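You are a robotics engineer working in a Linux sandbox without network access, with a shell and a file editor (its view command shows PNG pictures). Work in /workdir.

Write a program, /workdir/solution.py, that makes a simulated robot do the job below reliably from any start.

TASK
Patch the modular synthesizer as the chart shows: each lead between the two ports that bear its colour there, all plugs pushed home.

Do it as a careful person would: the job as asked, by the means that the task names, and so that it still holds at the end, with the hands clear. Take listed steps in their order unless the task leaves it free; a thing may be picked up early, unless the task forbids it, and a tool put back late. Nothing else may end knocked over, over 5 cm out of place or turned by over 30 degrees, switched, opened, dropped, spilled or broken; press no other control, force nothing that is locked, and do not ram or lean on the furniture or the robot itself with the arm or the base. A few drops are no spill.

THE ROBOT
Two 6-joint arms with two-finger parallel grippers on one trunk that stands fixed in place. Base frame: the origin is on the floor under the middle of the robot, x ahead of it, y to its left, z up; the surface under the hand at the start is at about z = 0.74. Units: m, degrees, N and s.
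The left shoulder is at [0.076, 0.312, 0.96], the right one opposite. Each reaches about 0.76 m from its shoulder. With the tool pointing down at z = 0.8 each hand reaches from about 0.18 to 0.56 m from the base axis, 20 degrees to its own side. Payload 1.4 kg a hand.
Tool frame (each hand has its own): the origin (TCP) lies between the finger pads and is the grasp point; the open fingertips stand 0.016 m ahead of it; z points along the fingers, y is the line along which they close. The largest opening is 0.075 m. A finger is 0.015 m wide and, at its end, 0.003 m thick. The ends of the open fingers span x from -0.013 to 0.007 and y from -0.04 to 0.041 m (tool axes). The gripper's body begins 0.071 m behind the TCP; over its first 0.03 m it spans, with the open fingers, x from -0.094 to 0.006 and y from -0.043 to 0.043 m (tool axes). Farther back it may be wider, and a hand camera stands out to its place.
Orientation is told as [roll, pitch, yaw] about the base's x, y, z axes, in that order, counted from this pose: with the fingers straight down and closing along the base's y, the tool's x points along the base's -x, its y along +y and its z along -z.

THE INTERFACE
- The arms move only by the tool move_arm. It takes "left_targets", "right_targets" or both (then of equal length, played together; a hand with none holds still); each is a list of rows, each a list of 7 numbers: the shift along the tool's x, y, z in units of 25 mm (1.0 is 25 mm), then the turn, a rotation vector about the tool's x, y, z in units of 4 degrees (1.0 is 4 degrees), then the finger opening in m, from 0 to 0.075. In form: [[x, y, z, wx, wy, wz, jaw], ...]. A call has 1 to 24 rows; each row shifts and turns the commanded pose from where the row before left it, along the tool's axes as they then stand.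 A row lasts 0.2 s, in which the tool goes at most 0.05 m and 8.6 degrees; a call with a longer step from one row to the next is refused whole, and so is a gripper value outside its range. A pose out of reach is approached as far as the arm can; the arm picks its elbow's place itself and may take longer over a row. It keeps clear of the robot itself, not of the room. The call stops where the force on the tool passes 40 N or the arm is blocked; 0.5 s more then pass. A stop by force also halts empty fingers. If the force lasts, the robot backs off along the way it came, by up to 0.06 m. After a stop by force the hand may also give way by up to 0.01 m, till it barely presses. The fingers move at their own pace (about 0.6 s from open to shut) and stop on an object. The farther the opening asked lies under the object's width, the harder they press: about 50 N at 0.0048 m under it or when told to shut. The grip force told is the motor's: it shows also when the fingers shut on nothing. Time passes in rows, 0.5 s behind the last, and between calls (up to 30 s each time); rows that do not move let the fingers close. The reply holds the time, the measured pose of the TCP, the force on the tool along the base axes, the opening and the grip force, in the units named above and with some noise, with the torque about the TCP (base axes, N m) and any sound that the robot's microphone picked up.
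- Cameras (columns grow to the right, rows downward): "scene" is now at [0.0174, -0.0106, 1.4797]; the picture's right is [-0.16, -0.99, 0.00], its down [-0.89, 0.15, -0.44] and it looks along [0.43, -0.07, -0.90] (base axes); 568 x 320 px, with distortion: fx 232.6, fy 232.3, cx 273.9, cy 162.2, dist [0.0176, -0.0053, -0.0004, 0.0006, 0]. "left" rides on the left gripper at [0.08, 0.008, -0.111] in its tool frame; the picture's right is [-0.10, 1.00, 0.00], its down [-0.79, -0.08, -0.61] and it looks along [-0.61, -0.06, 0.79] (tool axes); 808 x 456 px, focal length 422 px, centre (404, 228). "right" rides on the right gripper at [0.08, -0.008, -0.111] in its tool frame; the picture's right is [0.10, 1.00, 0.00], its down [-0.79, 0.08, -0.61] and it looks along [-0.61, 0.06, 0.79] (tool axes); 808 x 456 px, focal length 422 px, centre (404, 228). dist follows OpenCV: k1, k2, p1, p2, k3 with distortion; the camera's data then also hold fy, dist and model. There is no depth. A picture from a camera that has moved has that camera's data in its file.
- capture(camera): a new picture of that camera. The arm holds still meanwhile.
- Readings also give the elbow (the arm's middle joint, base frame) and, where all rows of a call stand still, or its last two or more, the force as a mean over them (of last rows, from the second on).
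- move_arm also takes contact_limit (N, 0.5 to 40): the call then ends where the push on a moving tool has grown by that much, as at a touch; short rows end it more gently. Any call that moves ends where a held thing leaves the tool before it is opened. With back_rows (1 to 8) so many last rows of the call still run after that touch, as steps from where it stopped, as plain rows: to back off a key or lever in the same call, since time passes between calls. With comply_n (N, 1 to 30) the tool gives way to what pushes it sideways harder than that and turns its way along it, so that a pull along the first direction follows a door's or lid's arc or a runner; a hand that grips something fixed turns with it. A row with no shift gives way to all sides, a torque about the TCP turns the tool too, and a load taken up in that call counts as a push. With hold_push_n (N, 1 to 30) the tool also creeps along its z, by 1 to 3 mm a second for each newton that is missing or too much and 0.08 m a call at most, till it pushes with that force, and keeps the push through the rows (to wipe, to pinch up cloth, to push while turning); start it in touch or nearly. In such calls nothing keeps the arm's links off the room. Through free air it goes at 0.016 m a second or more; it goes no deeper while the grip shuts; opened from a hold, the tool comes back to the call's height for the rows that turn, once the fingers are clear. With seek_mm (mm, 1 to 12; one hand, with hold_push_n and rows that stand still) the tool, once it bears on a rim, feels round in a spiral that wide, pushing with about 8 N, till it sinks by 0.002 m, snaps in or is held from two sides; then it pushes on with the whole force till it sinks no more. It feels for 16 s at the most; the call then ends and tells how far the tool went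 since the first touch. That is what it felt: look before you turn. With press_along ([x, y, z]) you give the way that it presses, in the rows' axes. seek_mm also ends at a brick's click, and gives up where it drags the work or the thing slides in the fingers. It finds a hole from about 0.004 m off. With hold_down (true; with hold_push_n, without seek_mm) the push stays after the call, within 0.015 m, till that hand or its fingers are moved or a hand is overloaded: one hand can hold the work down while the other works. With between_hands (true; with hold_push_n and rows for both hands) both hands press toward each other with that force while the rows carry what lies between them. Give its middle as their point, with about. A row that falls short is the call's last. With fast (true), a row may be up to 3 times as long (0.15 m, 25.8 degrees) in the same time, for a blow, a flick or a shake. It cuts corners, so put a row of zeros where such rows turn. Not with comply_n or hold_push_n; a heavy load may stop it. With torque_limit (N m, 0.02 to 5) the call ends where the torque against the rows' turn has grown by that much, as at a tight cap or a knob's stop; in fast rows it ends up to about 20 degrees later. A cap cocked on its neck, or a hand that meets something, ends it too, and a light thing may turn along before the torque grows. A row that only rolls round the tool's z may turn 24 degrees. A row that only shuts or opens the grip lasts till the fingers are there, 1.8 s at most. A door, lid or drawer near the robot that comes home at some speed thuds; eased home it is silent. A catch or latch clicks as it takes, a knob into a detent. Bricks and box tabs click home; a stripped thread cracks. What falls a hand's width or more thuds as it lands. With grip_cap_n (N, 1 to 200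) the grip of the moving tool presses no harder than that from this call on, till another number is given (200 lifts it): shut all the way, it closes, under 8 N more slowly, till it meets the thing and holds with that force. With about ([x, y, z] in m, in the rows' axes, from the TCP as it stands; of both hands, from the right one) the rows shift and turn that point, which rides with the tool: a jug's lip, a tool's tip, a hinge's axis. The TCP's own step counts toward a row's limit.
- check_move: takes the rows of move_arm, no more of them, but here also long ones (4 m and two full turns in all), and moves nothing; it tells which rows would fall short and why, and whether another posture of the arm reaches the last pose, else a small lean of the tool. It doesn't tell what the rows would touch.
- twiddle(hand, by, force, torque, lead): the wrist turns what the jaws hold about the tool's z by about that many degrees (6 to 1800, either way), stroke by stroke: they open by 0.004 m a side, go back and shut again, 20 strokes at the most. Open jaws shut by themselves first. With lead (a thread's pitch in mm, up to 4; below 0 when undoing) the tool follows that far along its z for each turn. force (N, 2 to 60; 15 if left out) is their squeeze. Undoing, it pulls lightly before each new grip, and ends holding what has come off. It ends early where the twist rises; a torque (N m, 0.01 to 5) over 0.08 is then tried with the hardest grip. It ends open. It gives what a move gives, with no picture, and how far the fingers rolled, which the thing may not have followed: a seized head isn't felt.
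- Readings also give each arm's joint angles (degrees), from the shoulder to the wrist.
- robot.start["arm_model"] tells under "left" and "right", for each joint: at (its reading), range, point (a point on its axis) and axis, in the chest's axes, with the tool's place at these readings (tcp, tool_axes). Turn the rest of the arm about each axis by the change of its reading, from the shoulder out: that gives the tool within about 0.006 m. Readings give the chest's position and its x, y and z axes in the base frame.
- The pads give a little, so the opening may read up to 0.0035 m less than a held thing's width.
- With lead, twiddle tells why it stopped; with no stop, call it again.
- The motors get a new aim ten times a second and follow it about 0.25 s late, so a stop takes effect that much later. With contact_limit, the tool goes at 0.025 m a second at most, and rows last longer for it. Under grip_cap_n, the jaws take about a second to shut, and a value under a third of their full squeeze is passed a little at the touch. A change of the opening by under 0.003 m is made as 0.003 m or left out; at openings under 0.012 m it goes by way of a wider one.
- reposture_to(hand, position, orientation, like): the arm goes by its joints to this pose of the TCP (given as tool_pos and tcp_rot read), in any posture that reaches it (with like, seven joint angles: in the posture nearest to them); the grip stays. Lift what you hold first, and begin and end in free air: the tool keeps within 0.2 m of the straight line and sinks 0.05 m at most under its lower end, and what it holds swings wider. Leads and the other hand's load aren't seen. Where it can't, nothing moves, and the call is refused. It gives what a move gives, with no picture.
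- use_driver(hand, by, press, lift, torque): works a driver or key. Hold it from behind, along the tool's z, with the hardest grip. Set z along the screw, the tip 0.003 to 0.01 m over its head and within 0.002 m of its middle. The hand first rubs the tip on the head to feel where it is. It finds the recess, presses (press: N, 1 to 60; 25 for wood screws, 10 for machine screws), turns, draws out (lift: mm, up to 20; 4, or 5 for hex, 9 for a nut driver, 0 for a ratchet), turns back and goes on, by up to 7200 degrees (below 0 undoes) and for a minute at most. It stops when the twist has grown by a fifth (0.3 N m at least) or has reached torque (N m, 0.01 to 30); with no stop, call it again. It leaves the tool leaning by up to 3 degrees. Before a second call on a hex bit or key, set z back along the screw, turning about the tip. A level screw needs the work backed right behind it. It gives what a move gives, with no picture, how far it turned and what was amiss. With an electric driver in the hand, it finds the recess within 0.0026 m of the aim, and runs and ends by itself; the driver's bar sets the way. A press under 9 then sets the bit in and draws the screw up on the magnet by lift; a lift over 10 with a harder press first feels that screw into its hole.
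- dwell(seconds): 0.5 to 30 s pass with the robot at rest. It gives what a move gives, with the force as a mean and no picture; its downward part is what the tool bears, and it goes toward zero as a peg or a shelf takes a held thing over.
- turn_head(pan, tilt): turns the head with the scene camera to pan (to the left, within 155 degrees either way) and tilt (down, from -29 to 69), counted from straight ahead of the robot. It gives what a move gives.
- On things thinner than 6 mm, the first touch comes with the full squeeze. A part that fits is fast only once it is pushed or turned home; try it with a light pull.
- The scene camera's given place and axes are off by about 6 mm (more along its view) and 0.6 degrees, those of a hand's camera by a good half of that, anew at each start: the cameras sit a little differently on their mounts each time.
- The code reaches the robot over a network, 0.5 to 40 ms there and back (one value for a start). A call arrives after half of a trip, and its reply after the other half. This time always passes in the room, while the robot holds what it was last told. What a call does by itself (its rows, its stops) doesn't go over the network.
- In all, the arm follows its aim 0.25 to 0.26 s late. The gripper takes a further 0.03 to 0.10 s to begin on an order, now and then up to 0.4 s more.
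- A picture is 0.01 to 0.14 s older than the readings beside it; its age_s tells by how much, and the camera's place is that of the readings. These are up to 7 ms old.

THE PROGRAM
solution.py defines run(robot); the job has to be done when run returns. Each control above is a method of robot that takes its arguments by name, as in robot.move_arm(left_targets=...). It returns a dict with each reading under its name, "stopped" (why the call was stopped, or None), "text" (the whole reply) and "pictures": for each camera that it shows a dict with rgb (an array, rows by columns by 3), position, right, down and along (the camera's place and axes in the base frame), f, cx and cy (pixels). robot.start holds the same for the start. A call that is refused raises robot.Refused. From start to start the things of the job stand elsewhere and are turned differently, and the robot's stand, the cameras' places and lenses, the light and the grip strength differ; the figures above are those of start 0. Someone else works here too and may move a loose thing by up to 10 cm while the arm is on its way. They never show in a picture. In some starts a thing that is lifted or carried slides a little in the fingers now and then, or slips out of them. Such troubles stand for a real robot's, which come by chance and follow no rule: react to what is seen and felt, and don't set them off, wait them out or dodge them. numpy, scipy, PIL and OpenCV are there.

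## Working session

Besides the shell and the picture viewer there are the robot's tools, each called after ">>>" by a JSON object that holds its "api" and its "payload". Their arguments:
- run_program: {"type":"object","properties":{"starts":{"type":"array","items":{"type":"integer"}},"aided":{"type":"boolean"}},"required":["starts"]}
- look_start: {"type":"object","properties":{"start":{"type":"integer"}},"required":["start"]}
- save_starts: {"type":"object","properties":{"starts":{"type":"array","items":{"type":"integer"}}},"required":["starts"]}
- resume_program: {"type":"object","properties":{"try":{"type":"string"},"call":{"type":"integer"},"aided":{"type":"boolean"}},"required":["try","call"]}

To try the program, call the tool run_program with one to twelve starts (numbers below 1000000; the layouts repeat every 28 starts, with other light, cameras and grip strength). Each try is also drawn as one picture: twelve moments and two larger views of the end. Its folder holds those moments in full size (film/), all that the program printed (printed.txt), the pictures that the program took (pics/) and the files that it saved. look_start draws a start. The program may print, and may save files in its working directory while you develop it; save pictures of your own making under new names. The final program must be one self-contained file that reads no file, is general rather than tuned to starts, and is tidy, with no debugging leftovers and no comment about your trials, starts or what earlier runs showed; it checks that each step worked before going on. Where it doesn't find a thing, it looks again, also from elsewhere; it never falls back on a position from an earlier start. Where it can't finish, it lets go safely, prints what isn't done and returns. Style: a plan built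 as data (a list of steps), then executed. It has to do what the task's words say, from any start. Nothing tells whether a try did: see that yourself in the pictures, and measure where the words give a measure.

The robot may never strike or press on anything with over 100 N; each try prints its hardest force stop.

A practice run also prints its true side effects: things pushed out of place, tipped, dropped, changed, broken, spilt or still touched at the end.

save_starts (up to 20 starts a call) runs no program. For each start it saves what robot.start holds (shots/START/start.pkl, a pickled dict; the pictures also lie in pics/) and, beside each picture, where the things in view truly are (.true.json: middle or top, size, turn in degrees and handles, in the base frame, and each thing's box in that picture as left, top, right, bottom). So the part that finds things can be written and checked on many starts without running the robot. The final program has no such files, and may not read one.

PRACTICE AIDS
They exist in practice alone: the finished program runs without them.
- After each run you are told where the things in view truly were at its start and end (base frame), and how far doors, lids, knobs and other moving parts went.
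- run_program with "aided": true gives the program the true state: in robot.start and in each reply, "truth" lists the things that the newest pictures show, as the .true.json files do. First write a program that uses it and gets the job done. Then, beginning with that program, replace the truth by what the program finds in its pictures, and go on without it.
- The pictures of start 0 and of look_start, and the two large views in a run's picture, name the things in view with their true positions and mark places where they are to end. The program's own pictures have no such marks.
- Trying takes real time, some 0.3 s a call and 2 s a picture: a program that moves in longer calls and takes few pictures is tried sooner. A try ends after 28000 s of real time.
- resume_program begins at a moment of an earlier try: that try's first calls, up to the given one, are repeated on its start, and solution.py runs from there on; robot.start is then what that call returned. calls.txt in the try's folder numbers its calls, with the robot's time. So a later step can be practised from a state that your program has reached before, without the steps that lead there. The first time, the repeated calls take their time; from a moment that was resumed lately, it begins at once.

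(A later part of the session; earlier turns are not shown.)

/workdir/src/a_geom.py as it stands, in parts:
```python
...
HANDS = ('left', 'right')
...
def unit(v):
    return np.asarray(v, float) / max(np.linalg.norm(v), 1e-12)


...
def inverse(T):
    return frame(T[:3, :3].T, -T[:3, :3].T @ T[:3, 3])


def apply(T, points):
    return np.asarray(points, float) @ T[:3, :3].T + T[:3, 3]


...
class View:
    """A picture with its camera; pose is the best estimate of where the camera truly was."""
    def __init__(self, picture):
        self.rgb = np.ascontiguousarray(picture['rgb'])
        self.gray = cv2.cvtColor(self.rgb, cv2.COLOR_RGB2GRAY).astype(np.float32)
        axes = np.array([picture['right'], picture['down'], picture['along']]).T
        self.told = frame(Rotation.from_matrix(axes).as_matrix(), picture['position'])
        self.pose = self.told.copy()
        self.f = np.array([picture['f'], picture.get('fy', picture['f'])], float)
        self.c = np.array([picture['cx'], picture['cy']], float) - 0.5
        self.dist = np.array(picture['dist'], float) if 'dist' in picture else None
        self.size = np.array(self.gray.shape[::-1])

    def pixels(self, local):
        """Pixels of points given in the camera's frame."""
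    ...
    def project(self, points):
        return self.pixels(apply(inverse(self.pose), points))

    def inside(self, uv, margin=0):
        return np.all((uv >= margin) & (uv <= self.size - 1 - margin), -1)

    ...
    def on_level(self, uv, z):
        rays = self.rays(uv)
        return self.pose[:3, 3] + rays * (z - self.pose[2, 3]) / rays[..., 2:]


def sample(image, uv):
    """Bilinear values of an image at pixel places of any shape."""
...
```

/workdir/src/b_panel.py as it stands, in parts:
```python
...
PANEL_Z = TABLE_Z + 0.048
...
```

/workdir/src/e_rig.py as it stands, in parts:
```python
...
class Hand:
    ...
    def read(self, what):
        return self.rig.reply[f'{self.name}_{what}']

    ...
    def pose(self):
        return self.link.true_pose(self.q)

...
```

```bash
cd /workdir; cat > src/d_plug.py <<'E'


# ---------------------------------------------------------------- plugs in pictures
# A plug is a pair (nose, way): the middle of the barrel's front face and the unit vector toward the pin's tip.

PIN, BARREL, BOOT, RADIUS = 0.014, 0.024, 0.012, 0.0055

# Hues are (log red/green, log green/blue) beside neutral grey.
LEAD_HUES = {'red': (0.80, 0.07), 'orange': (0.50, 0.66), 'yellow': (0.17, 1.02), 'green': (-0.45, 0.44),
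             'blue': (-0.29, -0.35), 'purple': (0.27, -0.46), 'white': (0.03, 0.05)}
OTHER_HUES = {'grey': (0.0, 0.0), 'wood': (0.21, 0.38), 'shaded wood': (0.27, 0.48), 'cheek': (0.38, 0.22),
              'oscillator': (0.10, 0.47), 'filter': (-0.11, -0.05), 'envelope': (-0.07, 0.17),
              'amplifier': (0.16, 0.10), 'cloth': (-0.55, 0.05)}


def hues(rgb):
    logs = np.log(np.asarray(rgb, np.float32) + 4)
    return logs[..., :2] - logs[..., 1:]


def likeness(view, colour):
    """How much each pixel looks like a lead of this colour, from 0 to 1."""
    if colour not in view.maps:
        rgb = cv2.GaussianBlur(view.rgb.astype(np.float32), (0, 0), 0.7)
        hue, light = hues(rgb) - view.cast, rgb.max(2) / view.white
        known = {**LEAD_HUES, **OTHER_HUES}
        own = known.pop(colour)
        if colour == 'white':
            del known['grey']

        def distance(h):
            return np.hypot(hue[..., 0] - np.float32(h[0]), hue[..., 1] - np.float32(h[1]))

        near, rival = distance(own), np.min([distance(h) for h in known.values()], 0)
        like = np.clip(0.5 + 1.5 * (rival - near) / (rival + near + 0.03), 0, 1)
        low, high = (0.70, 0.85) if colour == 'white' else (0.12, 0.22)
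        view.maps[colour] = (like * np.clip((light - low) / (high - low), 0, 1)).astype(np.float32)
    return view.maps[colour]


def radius_at(s):
    """The plug's radius, s metres ahead of its nose."""
    return np.interp(s, [-BARREL - BOOT, -BARREL - 1e-5, -BARREL], [0.0028, 0.004, RADIUS])


PROBES = np.array([(s, k * radius_at(s), 1.0) for s in np.arange(-0.034, -0.001, 0.0035) for k in (-0.65, 0, 0.65)]
                  + [(s, k * (radius_at(s) + 0.002), -1.3) for s in np.arange(-0.0355, 0, 0.0035) for k in (-1, 1)]
                  + [(s, k * 0.004, -2.0) for s in (0.0035, 0.007) for k in (-1, 0, 1)])


def plug_scores(view, colour, noses, ways, hidden=None):
    """How well plugs at these poses agree with the picture, from -1 to 1."""
    across = np.cross(ways, noses - view.pose[:3, 3])
    across /= np.linalg.norm(across, axis=-1, keepdims=True)
    points = noses[:, None] + PROBES[:, :1] * ways[:, None] + PROBES[:, 1:2] * across[:, None]
    uv = view.project(points)
    seen = view.inside(uv) if hidden is None else view.inside(uv) & ~hidden(view, points)
    like = sample(likeness(view, colour), uv)
    inner, outer = seen * np.maximum(PROBES[:, 2], 0), seen * np.maximum(-PROBES[:, 2], 0)
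    return (like * inner).sum(1) / (inner.sum(1) + 2) - (like * outer).sum(1) / (outer.sum(1) + 1)


def outline(eye, nose, way):
    """Points of the plug's outline as seen from eye, their outward directions, and their places along the plug."""
    across = unit(np.cross(way, nose - eye))
    toward = np.cross(way, across)
    toward *= -np.sign(toward @ (nose - eye))
    ahead = np.sign(way @ (nose - eye)) * toward
    s = np.repeat(np.r_[np.arange(-0.0015, -0.023, -0.002), np.arange(-0.027, -0.0355, -0.002)], 2)
    sides = np.tile([1, -1], len(s) // 2)[:, None] * across
    rim = np.array([np.cos(a) * ahead + np.sin(a) * across for a in np.radians([-54, -45, -36, -27, 27, 36, 45, 54])])
    offsets = np.vstack([sides * radius_at(s)[:, None], rim * RADIUS])
    return offsets, np.vstack([sides, np.tile(way, (len(rim), 1))]), np.r_[s, np.zeros(len(rim))]


def find_edges(view, colour, nose, way, reach, hidden):
    """Edges of the plug's colour near its expected outline: (offsets, places along, pixels, normals)."""
    offsets, outward, s = outline(view.pose[:3, 3], nose, way)
    points = nose + s[:, None] * way + offsets
    uv = view.project(points)
    normals = view.project(points + 0.001 * outward) - uv
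    normals /= np.linalg.norm(normals, axis=1, keepdims=True)
    scale = view.f[0] / np.linalg.norm(nose - view.pose[:3, 3])
    span = int(2 * max(2.5, reach * scale)) + 5
    steps = np.arange(-span, span + 1) * 0.5
    line = uv[:, None] + steps[:, None] * normals[:, None]
    like = sample(likeness(view, colour), line)
    rgb = sample(view.rgb, line).astype(np.float32)
    change = np.linalg.norm(rgb[:, 6:-2] - rgb[:, 2:-6], axis=2)
    drop = like[:, :-8] - like[:, 8:]
    merit = np.maximum(drop, 0) * np.sqrt(change) * np.exp(-0.5 * (steps[4:-4] / (0.6 * span)) ** 2)
    rows, best = np.arange(len(uv)), merit.argmax(1)
    window = np.clip(best[:, None] + np.arange(-2, 3), 0, merit.shape[1] - 1)
    weights = (merit[rows[:, None], window] + 1e-6) ** 2
    found = (steps[4:-4][window] * weights).sum(1) / weights.sum(1)
    good = (drop[rows, best] > 0.35) & view.inside(uv, 4)
    if hidden is not None:
        good &= ~hidden(view, points)
    return offsets[good], s[good], (uv + found[:, None] * normals)[good], normals[good]


def fit_plug(views, colour, plug, doubts, hidden=None):
    """Refines a plug by its edges in the views. doubts(nose, way) gives what is known beforehand, in sigmas.
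    Returns the plug and, for each view, the number of edge points that bear it out."""
    nose, way = plug
    for reach in (0.003, 0.002, 0.001, 0.001):
        edges = [find_edges(view, colour, nose, way, reach, hidden) for view in views]
        tilts = np.linalg.svd(way[None])[2][1:]

        def moved(x):
            new_way = unit(way + x[3:] @ tilts)
            return nose + x[:3] + (new_way - way) * BARREL / 2, new_way

        def edge_misses(x):
            n, w = moved(x)
            return [((view.project(n + s[:, None] * w + offsets) - uv) * normals).sum(1)
                    for view, (offsets, s, uv, normals) in zip(views, edges)]

        def misses(x):
            pixels = np.concatenate(edge_misses(x)) / 0.7
            robust = np.sign(pixels) * np.sqrt(np.log1p(pixels ** 2))
            return np.r_[robust * (0.5 if reach < 0.002 else 1.0), doubts(*moved(x)), x[:3] / 0.02, x[3:] / 0.5]

        x = least_squares(misses, np.zeros(5), x_scale=[0.001] * 3 + [0.05] * 2, max_nfev=12).x
        support = [int((np.abs(m) < 1.2).sum()) for m in edge_misses(x)]
        nose, way = moved(x)
    return (nose, way), support


def lying_at(z, spread):
    return lambda nose, way: [(nose[2] - z) / spread, way[2] / 0.04]


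def spot_plugs(view, colour, level, slopes=(0,)):
    """Likely plugs of a colour, taken to lie at the height level(point): a list of (score, plug), best first."""
    thickness = cv2.distanceTransform((likeness(view, colour) > 0.5).astype(np.uint8), cv2.DIST_L2, 5)
    headings, tilts, shifts = (a.ravel() for a in np.meshgrid(np.radians(np.arange(0, 360, 7.5)), np.radians(slopes),
                                                              np.arange(0.004, 0.0221, 0.002)))
    ways = np.c_[np.cos(headings) * np.cos(tilts), np.sin(headings) * np.cos(tilts), np.sin(tilts)]
    found = []
    for _ in range(40):
        _, depth, _, uv = cv2.minMaxLoc(thickness)
        if depth < 2.5:
            break
        point = view.on_level(uv, level(view.on_level(uv, PANEL_Z)))
        local = apply(inverse(view.pose), point)
        expected = view.f[0] * RADIUS / max(local[2], 0.05)
        cv2.circle(thickness, uv, int(max(depth * 1.5, 3)), 0, -1)
        if local[2] < 0.05 or not 0.5 < depth / expected < 1.7:
            continue
        noses = point + shifts[:, None] * ways
        scores = plug_scores(view, colour, noses, ways)
        best = scores.argmax()
        if scores[best] > 0.45:
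            found.append((scores[best], (noses[best], ways[best])))
    distinct = []
    for score, plug in sorted(found, key=lambda item: -item[0]):
        if all(np.linalg.norm(middle(plug) - middle(other)) > 0.012 for _, other in distinct):
            distinct.append((score, plug))
    return distinct


def middle(plug):
    return plug[0] - plug[1] * BARREL / 2


def tip_of(plug):
    return plug[0] + plug[1] * PIN


def carried(T, plug):
    return apply(T, plug[0]), T[:3, :3] @ plug[1]
E
python3 - <<'E'
s=open('/workdir/src/a_geom.py').read()
s=s.replace("""        self.size = np.array(self.gray.shape[::-1])
""","""        self.size = np.array(self.gray.shape[::-1])
        self.cast, self.white, self.maps = np.array([0.03, 0.08], np.float32), 200.0, {}
""")
open('/workdir/src/a_geom.py','w').write(s)
E
cat >> dev.py <<'E'
def draw_plug(view, plug, im=None, col=(255, 0, 255), S=1):
    im = view.rgb.copy() if im is None else im
    off, _, s = outline(view.pose[:3, 3], *plug)
    for uv in view.project(np.vstack([plug[0] + s[:, None] * plug[1] + off, tip_of(plug)])):
        if np.all(np.abs(uv) < 5000): cv2.circle(im, tuple(np.round((uv + .5) * S - .5).astype(int).tolist()), 1, col, -1)
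    return im
E
cat > t12.py <<'E'
import pickle,time,sys,json,glob
for f in sorted(glob.glob('src/*.py'))+['dev.py']: exec(open(f).read())
np.set_printoptions(suppress=True,precision=1,linewidth=220)
start,log=pickle.load(open('runs/006_start0/log.pkl','rb'))
ims=[]
for h in HANDS:
  for k in (23,26):
    v=View([l for l in log if l[0]==h][k][2]); im=cv2.resize(v.rgb,None,fx=2,fy=2,interpolation=cv2.INTER_CUBIC)
    for c in LEAD_HUES:
        t=time.time()
        for sc,p in spot_plugs(v,c,lambda p:.7545):
            p,sup=fit_plug([v],c,p,lying_at(.7545,.01)); draw_plug(v,p,im,S=2)
            print(h,k,c,'%.2f'%sc,p[0]*1000,p[1]*100,sup,'%.2f'%plug_scores(v,c,p[0][None],p[1][None])[0],'%.2fs'%(time.time()-t))
    ims.append(im[:560])
cv2.imwrite('view/a.png',np.vstack([ims[0],ims[2],ims[3]])[...,::-1])
E
python3 t12.py
```

```text
left 23 red 0.94 [309.  249.1 746.5] [   0.9 -100.     0.2] [40] 0.94 0.21s
left 23 red 0.93 [346.9 248.9 747.2] [  -0.4 -100.     0.1] [40] 0.94 0.23s
left 23 red 0.76 [299.8 363.4 753.8] [-14.9 -98.9   0.1] [9] 0.74 0.27s
left 23 red 0.72 [302.8 410.8 753.7] [ -0.9 100.   -0. ] [11] 0.65 0.29s
left 23 red 0.71 [344.3 283.9 750.6] [-12.4  99.2   0. ] [20] 0.69 0.32s
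left 23 orange 0.84 [381.6 248.7 746.4] [  -0.8 -100.     0.2] [40] 0.82 0.12s
left 23 orange 0.69 [421.4 235.5 750.7] [ 14.3 -99.    0.1] [14] 0.47 0.15s
left 23 orange 0.63 [383.5 286.2 752.3] [17.1 98.5  0. ] [20] 0.55 0.18s
left 23 orange 0.60 [420.9 279.2 748.1] [ 6.5 99.8  0.1] [23] 0.65 0.21s
left 23 blue 0.75 [564.1 161.  747. ] [-20.4  97.9   0.1] [31] 0.71 0.11s
left 23 blue 0.75 [569.9 134.9 746.8] [ 23.5 -97.2   0.1] [29] 0.68 0.15s
left 23 purple 0.76 [550.8 122.9 752.5] [ 27.6 -96.1   0. ] [9] 0.32 0.12s
left 23 purple 0.73 [544.7 166.7 747.4] [-24.4  97.    0.1] [29] 0.69 0.15s
left 23 white 0.48 [300.4 332.2 754.7] [ -1.4 100.   -0. ] [14] 0.49 0.12s
left 23 white 0.46 [295.3 276.5 753.9] [-17.6 -98.4   0. ] [11] 0.50 0.14s
left 26 red 0.94 [345.2 240.6 753.2] [   0.7 -100.    -0.1] [40] 0.94 0.14s
left 26 red 0.85 [310.8 248.1 752.8] [-24.1  97.1   0. ] [4] -0.09 0.17s
left 26 orange 0.83 [426.  235.3 741.5] [ -3.5 -99.9  -0. ] [27] 0.82 0.21s
left 26 orange 0.70 [380.6 239.8 751.8] [   1.7 -100.    -0.1] [35] 0.80 0.25s
left 26 orange 0.59 [420.4 274.7 746.5] [-16.2  98.7   0.2] [17] 0.56 0.31s
left 26 blue 0.94 [235.8 241.7 751.2] [   0.2 -100.     0.1] [40] 0.94 0.18s
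left 26 blue 0.94 [272.6 241.  750.5] [  -0.5 -100.    -0. ] [40] 0.94 0.22s
left 26 blue 0.66 [272.2 271.2 753.3] [-9.4 99.6 -0.1] [16] 0.62 0.27s
left 26 white 0.83 [426.3  86.1 752.7] [-100.     1.     0.2] [15] 0.80 0.21s
left 26 white 0.67 [481.8  77.8 752.8] [ 95.9 -28.2  -0.1] [14] 0.74 0.23s
left 26 white 0.62 [434.4  84.1 752.6] [-100.     2.6    0.3] [13] 0.58 0.26s
left 26 white 0.46 [433.5 196.8 753.4] [-10.5 -99.4   0.1] [12] 0.50 0.29s
right 23 yellow 0.93 [ 339.8 -237.7  748.7] [  2.  100.    0.1] [40] 0.94 0.10s
right 23 yellow 0.91 [ 379.  -237.9  747.2] [  2.6 100.    0.2] [40] 0.93 0.12s
right 23 yellow 0.67 [ 341.4 -272.8  752.1] [ 13.7 -99.1   0. ] [21] 0.66 0.14s
right 23 green 0.88 [ 409.1 -240.   753.3] [ 3.5 99.9  0. ] [35] 0.84 0.10s
right 23 white 0.91 [ 307.1 -238.3  753.9] [  1.1 100.    0. ] [40] 0.90 0.14s
right 26 yellow 0.93 [ 336.1 -242.2  745.4] [  1.9 100.    0.1] [40] 0.94 0.11s
right 26 yellow 0.92 [ 374.  -243.1  745.5] [  2.6 100.    0.3] [40] 0.94 0.12s
right 26 green 0.94 [ 443.4 -244.1  744.4] [ 3.6 99.9  0.1] [40] 0.94 0.11s
right 26 green 0.94 [ 407.6 -242.4  741.8] [  2.7 100.    0.1] [38] 0.94 0.14s
right 26 green 0.67 [ 406.6 -250.4  745.7] [   1.2 -100.     0.1] [22] -0.02 0.16s
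right 26 green 0.66 [ 442.3 -273.6  749.8] [ 17.1 -98.5   0.1] [11] 0.54 0.19s
right 26 purple 0.94 [ 234.5 -242.4  751.4] [ -0.5 100.    0.1] [39] 0.94 0.12s
right 26 purple 0.94 [ 197.1 -242.2  752.8] [ -0.9 100.   -0.1] [40] 0.94 0.14s
right 26 purple 0.69 [ 193.4 -272.3  751.3] [-17.2 -98.5   0. ] [19] 0.63 0.16s
right 26 white 0.90 [ 265.9 -242.   749. ] [  0.2 100.    0. ] [40] 0.88 0.14s
right 26 white 0.74 [ 303.9 -243.2  749.9] [  1.1 100.    0.2] [28] 0.74 0.16s
right 26 white 0.65 [ 267.7 -277.6  750.1] [  9.8 -99.5  -0. ] [21] 0.67 0.19s
right 26 white 0.60 [ 303.9 -259.1  753.5] [   2.8 -100.     0. ] [9] -0.01 0.21s
right 26 white 0.56 [ 452.  -215.5  753.3] [ 98.8 -15.6   0.1] [11] 0.57 0.24s
right 26 white 0.51 [ 286.3 -263.8  753.3] [-29.3  95.6   0. ] [18] 0.40 0.27s
```

View /workdir/view/a.png

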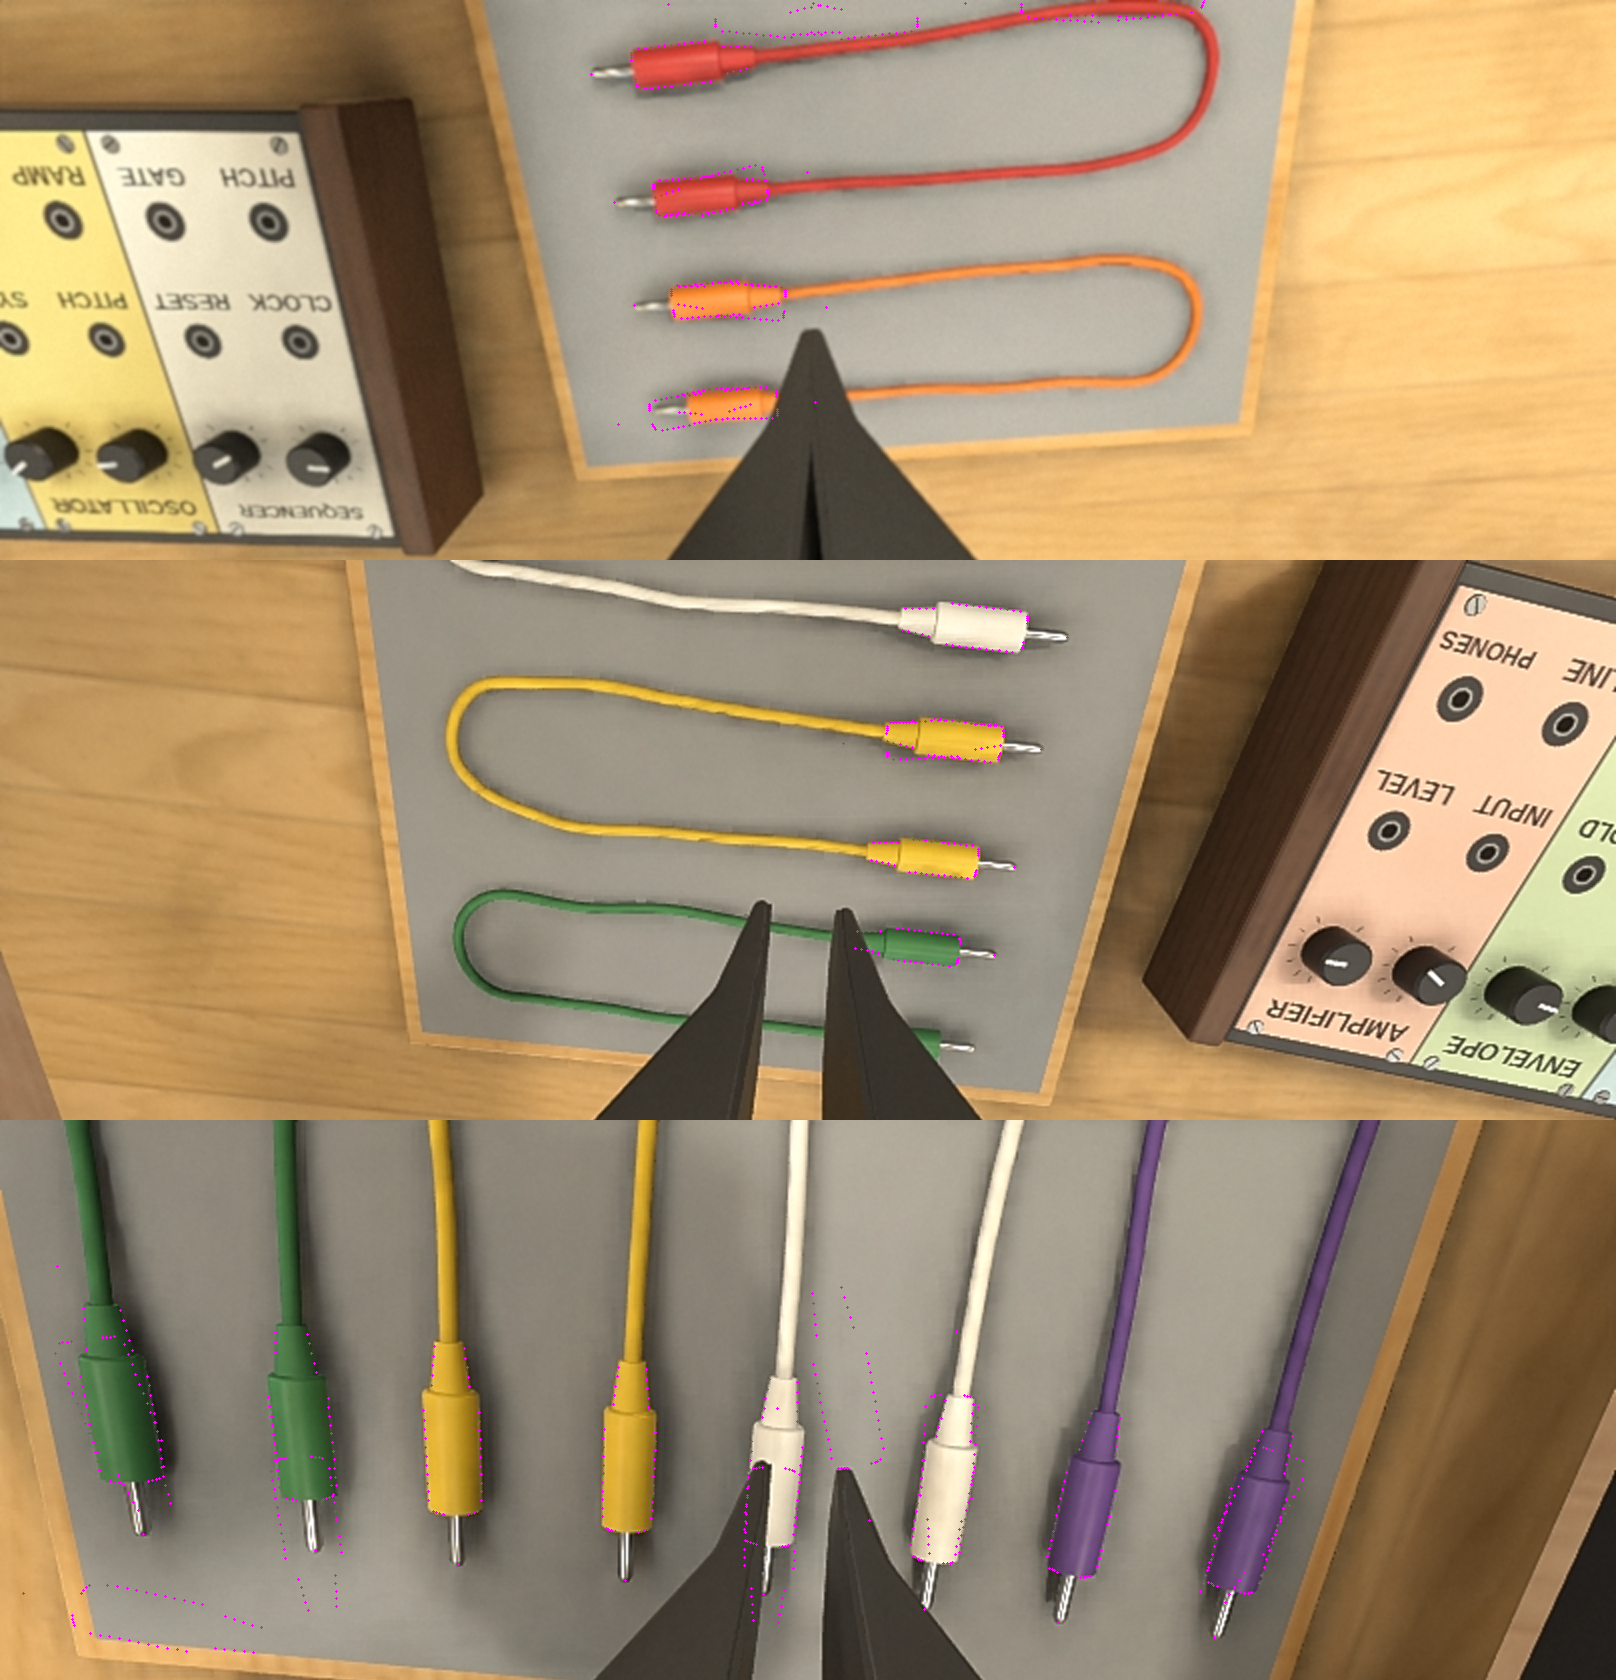

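```bash
cd /workdir && ls && cat src/a_geom.py src/b_panel.py
```

```text
base.py
cal0.pkl
cal1.pkl
cal2.pkl
dev.py
exp1.py
kin.py
last.py
mk.sh
mont.py
pics
runs
shots
solution.py
src
start0
t1.py
t10.py
t11.py
t12.py
t2.py
t3.py
t4.py
t5.py
t6.py
t7.py
t8.py
t9.py
view
import numpy as np
import cv2
from scipy.optimize import least_squares
from scipy.spatial.transform import Rotation

cv2.setNumThreads(1)

HANDS = ('left', 'right')
UP = np.array([0.0, 0.0, 1.0])


# ---------------------------------------------------------------- geometry

def unit(v):
    return np.asarray(v, float) / max(np.linalg.norm(v), 1e-12)


def turn(rotvec):
    return cv2.Rodrigues(np.asarray(rotvec, float))[0]


def rotvec(R):
    return Rotation.from_matrix(R).as_rotvec()


def frame(R=None, p=(0, 0, 0)):
    T = np.eye(4)
    T[:3, :3] = np.eye(3) if R is None else R
    T[:3, 3] = p
    return T


def inverse(T):
    return frame(T[:3, :3].T, -T[:3, :3].T @ T[:3, 3])


def apply(T, points):
    return np.asarray(points, float) @ T[:3, :3].T + T[:3, 3]


def nudge(x):
    """The small motion given by a shift and a rotation vector."""
    return frame(turn(x[3:6]), x[:3])


def gap(A, B):
    """Distance (m) and angle (degrees) between two poses."""
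    return (np.linalg.norm(A[:3, 3] - B[:3, 3]),
            np.degrees(np.linalg.norm(rotvec(A[:3, :3].T @ B[:3, :3]))))


def tool_axes(roll, pitch, yaw):
    angles = Rotation.from_euler('xyz', [roll, pitch, yaw], degrees=True)
    return angles.as_matrix() @ np.diag([-1.0, 1.0, -1.0])


def tool_pose(reply, hand):
    return frame(tool_axes(*reply[hand + '_tcp_rot']), reply[hand + '_tool_pos'])


class View:
    """A picture with its camera; pose is the best estimate of where the camera truly was."""

    def __init__(self, picture):
        self.rgb = np.ascontiguousarray(picture['rgb'])
        self.gray = cv2.cvtColor(self.rgb, cv2.COLOR_RGB2GRAY).astype(np.float32)
        axes = np.array([picture['right'], picture['down'], picture['along']]).T
        self.told = frame(Rotation.from_matrix(axes).as_matrix(), picture['position'])
        self.pose = self.told.copy()
        self.f = np.array([picture['f'], picture.get('fy', picture['f'])], float)
        self.c = np.array([picture['cx'], picture['cy']], float) - 0.5
        self.dist = np.array(picture['dist'], float) if 'dist' in picture else None
        self.size = np.array(self.gray.shape[::-1])
        self.cast, self.white, self.maps = np.array([0.03, 0.08], np.float32), 200.0, {}

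    def pixels(self, local):
        """Pixels of points given in the camera's frame."""
        xy = local[..., :2] / np.maximum(local[..., 2:], 1e-3)
        if self.dist is not None:
            k1, k2, p1, p2, k3 = self.dist
            xy = np.clip(xy, -2, 2)
            x, y = xy[..., 0], xy[..., 1]
            r2 = x * x + y * y
            k = 1 + r2 * (k1 + r2 * (k2 + r2 * k3))
            xy = np.stack([x * k + 2 * p1 * x * y + p2 * (r2 + 2 * x * x),
                           y * k + p1 * (r2 + 2 * y * y) + 2 * p2 * x * y], -1)
        return xy * self.f + self.c

    def project(self, points):
        return self.pixels(apply(inverse(self.pose), points))

    def inside(self, uv, margin=0):
        return np.all((uv >= margin) & (uv <= self.size - 1 - margin), -1)

    def rays(self, uv):
        xy = (np.asarray(uv, float) - self.c) / self.f
        return np.concatenate([xy, np.ones_like(xy[..., :1])], -1) @ self.pose[:3, :3].T

    def on_level(self, uv, z):
        rays = self.rays(uv)
        return self.pose[:3, 3] + rays * (z - self.pose[2, 3]) / rays[..., 2:]


def sample(image, uv):
    """Bilinear values of an image at pixel places of any shape."""
    flat = np.asarray(uv, np.float32).reshape(-1, 2)
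    n = len(flat)
    grid = np.zeros((-(-n // 1024) * 1024, 2), np.float32)
    grid[:n] = flat
    out = cv2.remap(image, grid.reshape(-1, 1024, 2), None, cv2.INTER_LINEAR, borderMode=cv2.BORDER_REPLICATE)
    return out.reshape((-1,) + image.shape[2:])[:n].reshape(np.shape(uv)[:-1] + image.shape[2:])


class Sheet:
    """A raster on a plane: rows run along the plane's x, columns along its y."""

    def __init__(self, x0, x1, y0, y1, pitch):
        self.origin, self.pitch = np.array([x0, y0]), pitch
        x, y = np.meshgrid(np.arange(x0, x1, pitch), np.arange(y0, y1, pitch), indexing='ij')
        self.points = np.stack([x, y, 0 * x], -1).astype(np.float32)

    def index(self, xy):
        return np.round((np.asarray(xy)[..., :2] - self.origin) / self.pitch).astype(int)

    def place(self, index):
        return self.origin + np.asarray(index) * self.pitch

    def draw(self, view, image, plane_in_camera):
        """The image as it falls on the plane, and where it does."""
        local = apply(plane_in_camera, self.points)
        uv = view.pixels(local).astype(np.float32)
        seen = view.inside(uv) & (local[..., 2] > 0.02)
        return cv2.remap(image, uv, None, cv2.INTER_LINEAR, borderMode=cv2.BORDER_REPLICATE), seen


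# ---------------------------------------------------------------- the synthesizer's panel
# Panel frame: the origin is in the middle of the front row of ports, x to the back, y to the left.

TABLE_Z = 0.74
PANEL_Z = TABLE_Z + 0.048
PORT_PITCH, ROW_PITCH = 0.0304, 0.036
PORTS = {(row, col): np.array([row * ROW_PITCH, (4.5 - col) * PORT_PITCH, 0.0])
         for row in range(2) for col in range(10)}
MODULE_TINTS = np.array([(215, 208, 190), (235, 208, 110), (190, 208, 208), (200, 215, 155), (235, 190, 160)])


def panel_sketch(points):
    """The rough look of the synthesizer from above, at points of the panel frame."""
    x, y = points[..., 0], points[..., 1]
    rgb = np.empty(x.shape + (3,), np.float32)
    rgb[:] = (70, 55, 45)
    face = (x > -0.024) & (x < 0.104) & (abs(y) < 5 * PORT_PITCH)
    rgb[face] = MODULE_TINTS[np.clip((2.5 - y / (2 * PORT_PITCH)).astype(int), 0, 4)][face]
    across = y % PORT_PITCH - PORT_PITCH / 2
    for row, radius in ((0, 0.0057), (ROW_PITCH, 0.0057), (0.075, 0.009)):
        rgb[face & (np.hypot(x - row, across) < radius)] = 55
    return rgb


def opponent(rgb):
    """Log brightness and two colour differences, which a colour cast only shifts."""
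    r, g, b = np.moveaxis(np.log(rgb.astype(np.float32) + 12), -1, 0)
    return np.stack([(r + g + b) / 3, 3 * (r - g), 1.5 * (g - b)], -1)


def find_panel_roughly(view):
    """The best match of the sketch in a picture: (score, panel pose)."""
    sheet = Sheet(0.10, 0.65, -0.42, 0.42, 0.003)
    rgb, _ = sheet.draw(view, view.rgb, inverse(view.pose) @ frame(p=(0, 0, PANEL_Z)))
    look = cv2.GaussianBlur(opponent(rgb), (0, 0), 1.0)
    stamp = Sheet(-0.029, 0.109, -0.162, 0.162, sheet.pitch)
    sketch = cv2.GaussianBlur(opponent(panel_sketch(stamp.points)), (0, 0), 1.0)
    best = (-1.0, None)
    for yaw in np.radians(np.arange(-45, 46, 3)):
        spin = frame(turn(UP * yaw), (0.37, 0, 0)) @ frame(p=(-0.37, 0, 0))
        cells = (apply(spin, sheet.points)[..., :2] - sheet.origin) / sheet.pitch
        turned = cv2.remap(look, cells[..., ::-1].astype(np.float32), None, cv2.INTER_LINEAR,
                           borderMode=cv2.BORDER_REPLICATE)
        _, score, _, (col, row) = cv2.minMaxLoc(cv2.matchTemplate(turned, sketch, cv2.TM_CCOEFF_NORMED))
        if score > best[0]:
            best = (score, spin @ frame(p=(*(sheet.place((row, col)) - stamp.origin), PANEL_Z)))
    return best


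def peak(scores):
    """The highest score of a map and its place to a fraction of a cell; no score on the map's rim."""
    _, top, _, (col, row) = cv2.minMaxLoc(scores)
    if not (0 < row < scores.shape[0] - 1 and 0 < col < scores.shape[1] - 1):
        return 0.0, np.zeros(2)
    lines = scores[row - 1:row + 2, col], scores[row, col - 1:col + 2]
    return top, np.array([row, col]) + [(a - c) / min(2 * (a - 2 * b + c), -1e-6) for a, b, c in lines]


def fit_plane_pose(view, guess, points, uv):
    """The plane's pose in the camera from its points and their pixels, and which of them agree."""
    def misses(x, keep=slice(None)):
        return view.pixels(apply(guess @ nudge(x), points[keep])) - uv[keep]

    def solve(keep):
        return least_squares(lambda x: np.r_[misses(x, keep).ravel(), x[:3] * 30, x[3:] * 6], np.zeros(6),
                             loss='soft_l1', f_scale=0.4, x_scale=[0.01] * 3 + [0.05] * 3).x

    keep = np.linalg.norm(misses(solve(slice(None))), axis=1) < 2.0
    if keep.sum() >= 4:
        x = solve(keep)
        return guess @ nudge(x), np.linalg.norm(misses(x), axis=1) < 1.2
    return guess, keep


class Panel:
    """Follows the panel in the hand cameras' pictures, by its ports and by the print learnt from a clear view."""

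    def __init__(self):
        self.sheet = Sheet(-0.055, 0.130, -0.185, 0.185, 0.0005)
        ring = np.min([np.hypot(*np.moveaxis(self.sheet.points[..., :2] - p[:2], -1, 0)) for p in PORTS.values()], 0)
        self.face = cv2.GaussianBlur(np.where(ring < 0.0057, 60, 200).astype(np.float32), (0, 0), 1.2)
        self.marks = [(p[:2], (0.008, 0.008)) for p in PORTS.values()]
        self.learnt = False

    def learn(self, view, in_camera):
        self.face = self.sheet.draw(view, view.gray, in_camera)[0]
        self.marks += [(p[:2] - (0.0125, 0), (0.005, 0.013)) for p in PORTS.values()]
        self.marks += [(np.array([0.095, p[1]]), (0.005, 0.012)) for p in PORTS.values() if p[0] == 0]
        self.marks += [(np.array([-0.022, k * 2 * PORT_PITCH + PORT_PITCH]), (0.005, 0.011)) for k in range(-2, 2)]
        self.learnt = True

    def match(self, view, in_camera, reach):
        """Marks found within reach of where they are expected: their places and their shifts on the plane."""
        gray, seen = self.sheet.draw(view, view.gray, in_camera)
        margin = int(reach / self.sheet.pitch)
        places, shifts = [], []
        for centre, half in self.marks:
            (r0, c0), (r1, c1) = self.sheet.index(centre - half), self.sheet.index(centre + half) + 1
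            if not seen[r0:r1, c0:c1].all():
                continue
            window = gray[r0 - margin:r1 + margin, c0 - margin:c1 + margin]
            score, at = peak(cv2.matchTemplate(window, self.face[r0:r1, c0:c1], cv2.TM_CCOEFF_NORMED))
            if score > (0.7 if self.learnt else 0.55):
                places.append([*centre, 0])
                shifts.append([*((at - margin) * self.sheet.pitch), 0])
        return np.array(places).reshape(-1, 3), np.array(shifts).reshape(-1, 3)

    def locate(self, view, guess, reaches=(0.014, 0.003)):
        """The panel's pose in the camera, the marks that bear it out and their pixels; or None."""
        for reach in reaches:
            places, shifts = self.match(view, guess, reach)
            if len(places) < 7:
                return None
            apart = np.linalg.norm(shifts[:, None] - shifts[None], axis=2)
            alike = apart < 0.002 + 0.08 * np.linalg.norm(places[:, None] - places[None], axis=2)
            keep = alike.mean(1) > 0.6 * alike.mean(1).max()
            places, shifts = places[keep], shifts[keep]
            uv = view.pixels(apply(guess, places + shifts))
            guess, agree = fit_plane_pose(view, guess, places, uv)
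            if agree.sum() < 7:
                return None
        return guess, places[agree], uv[agree]
```

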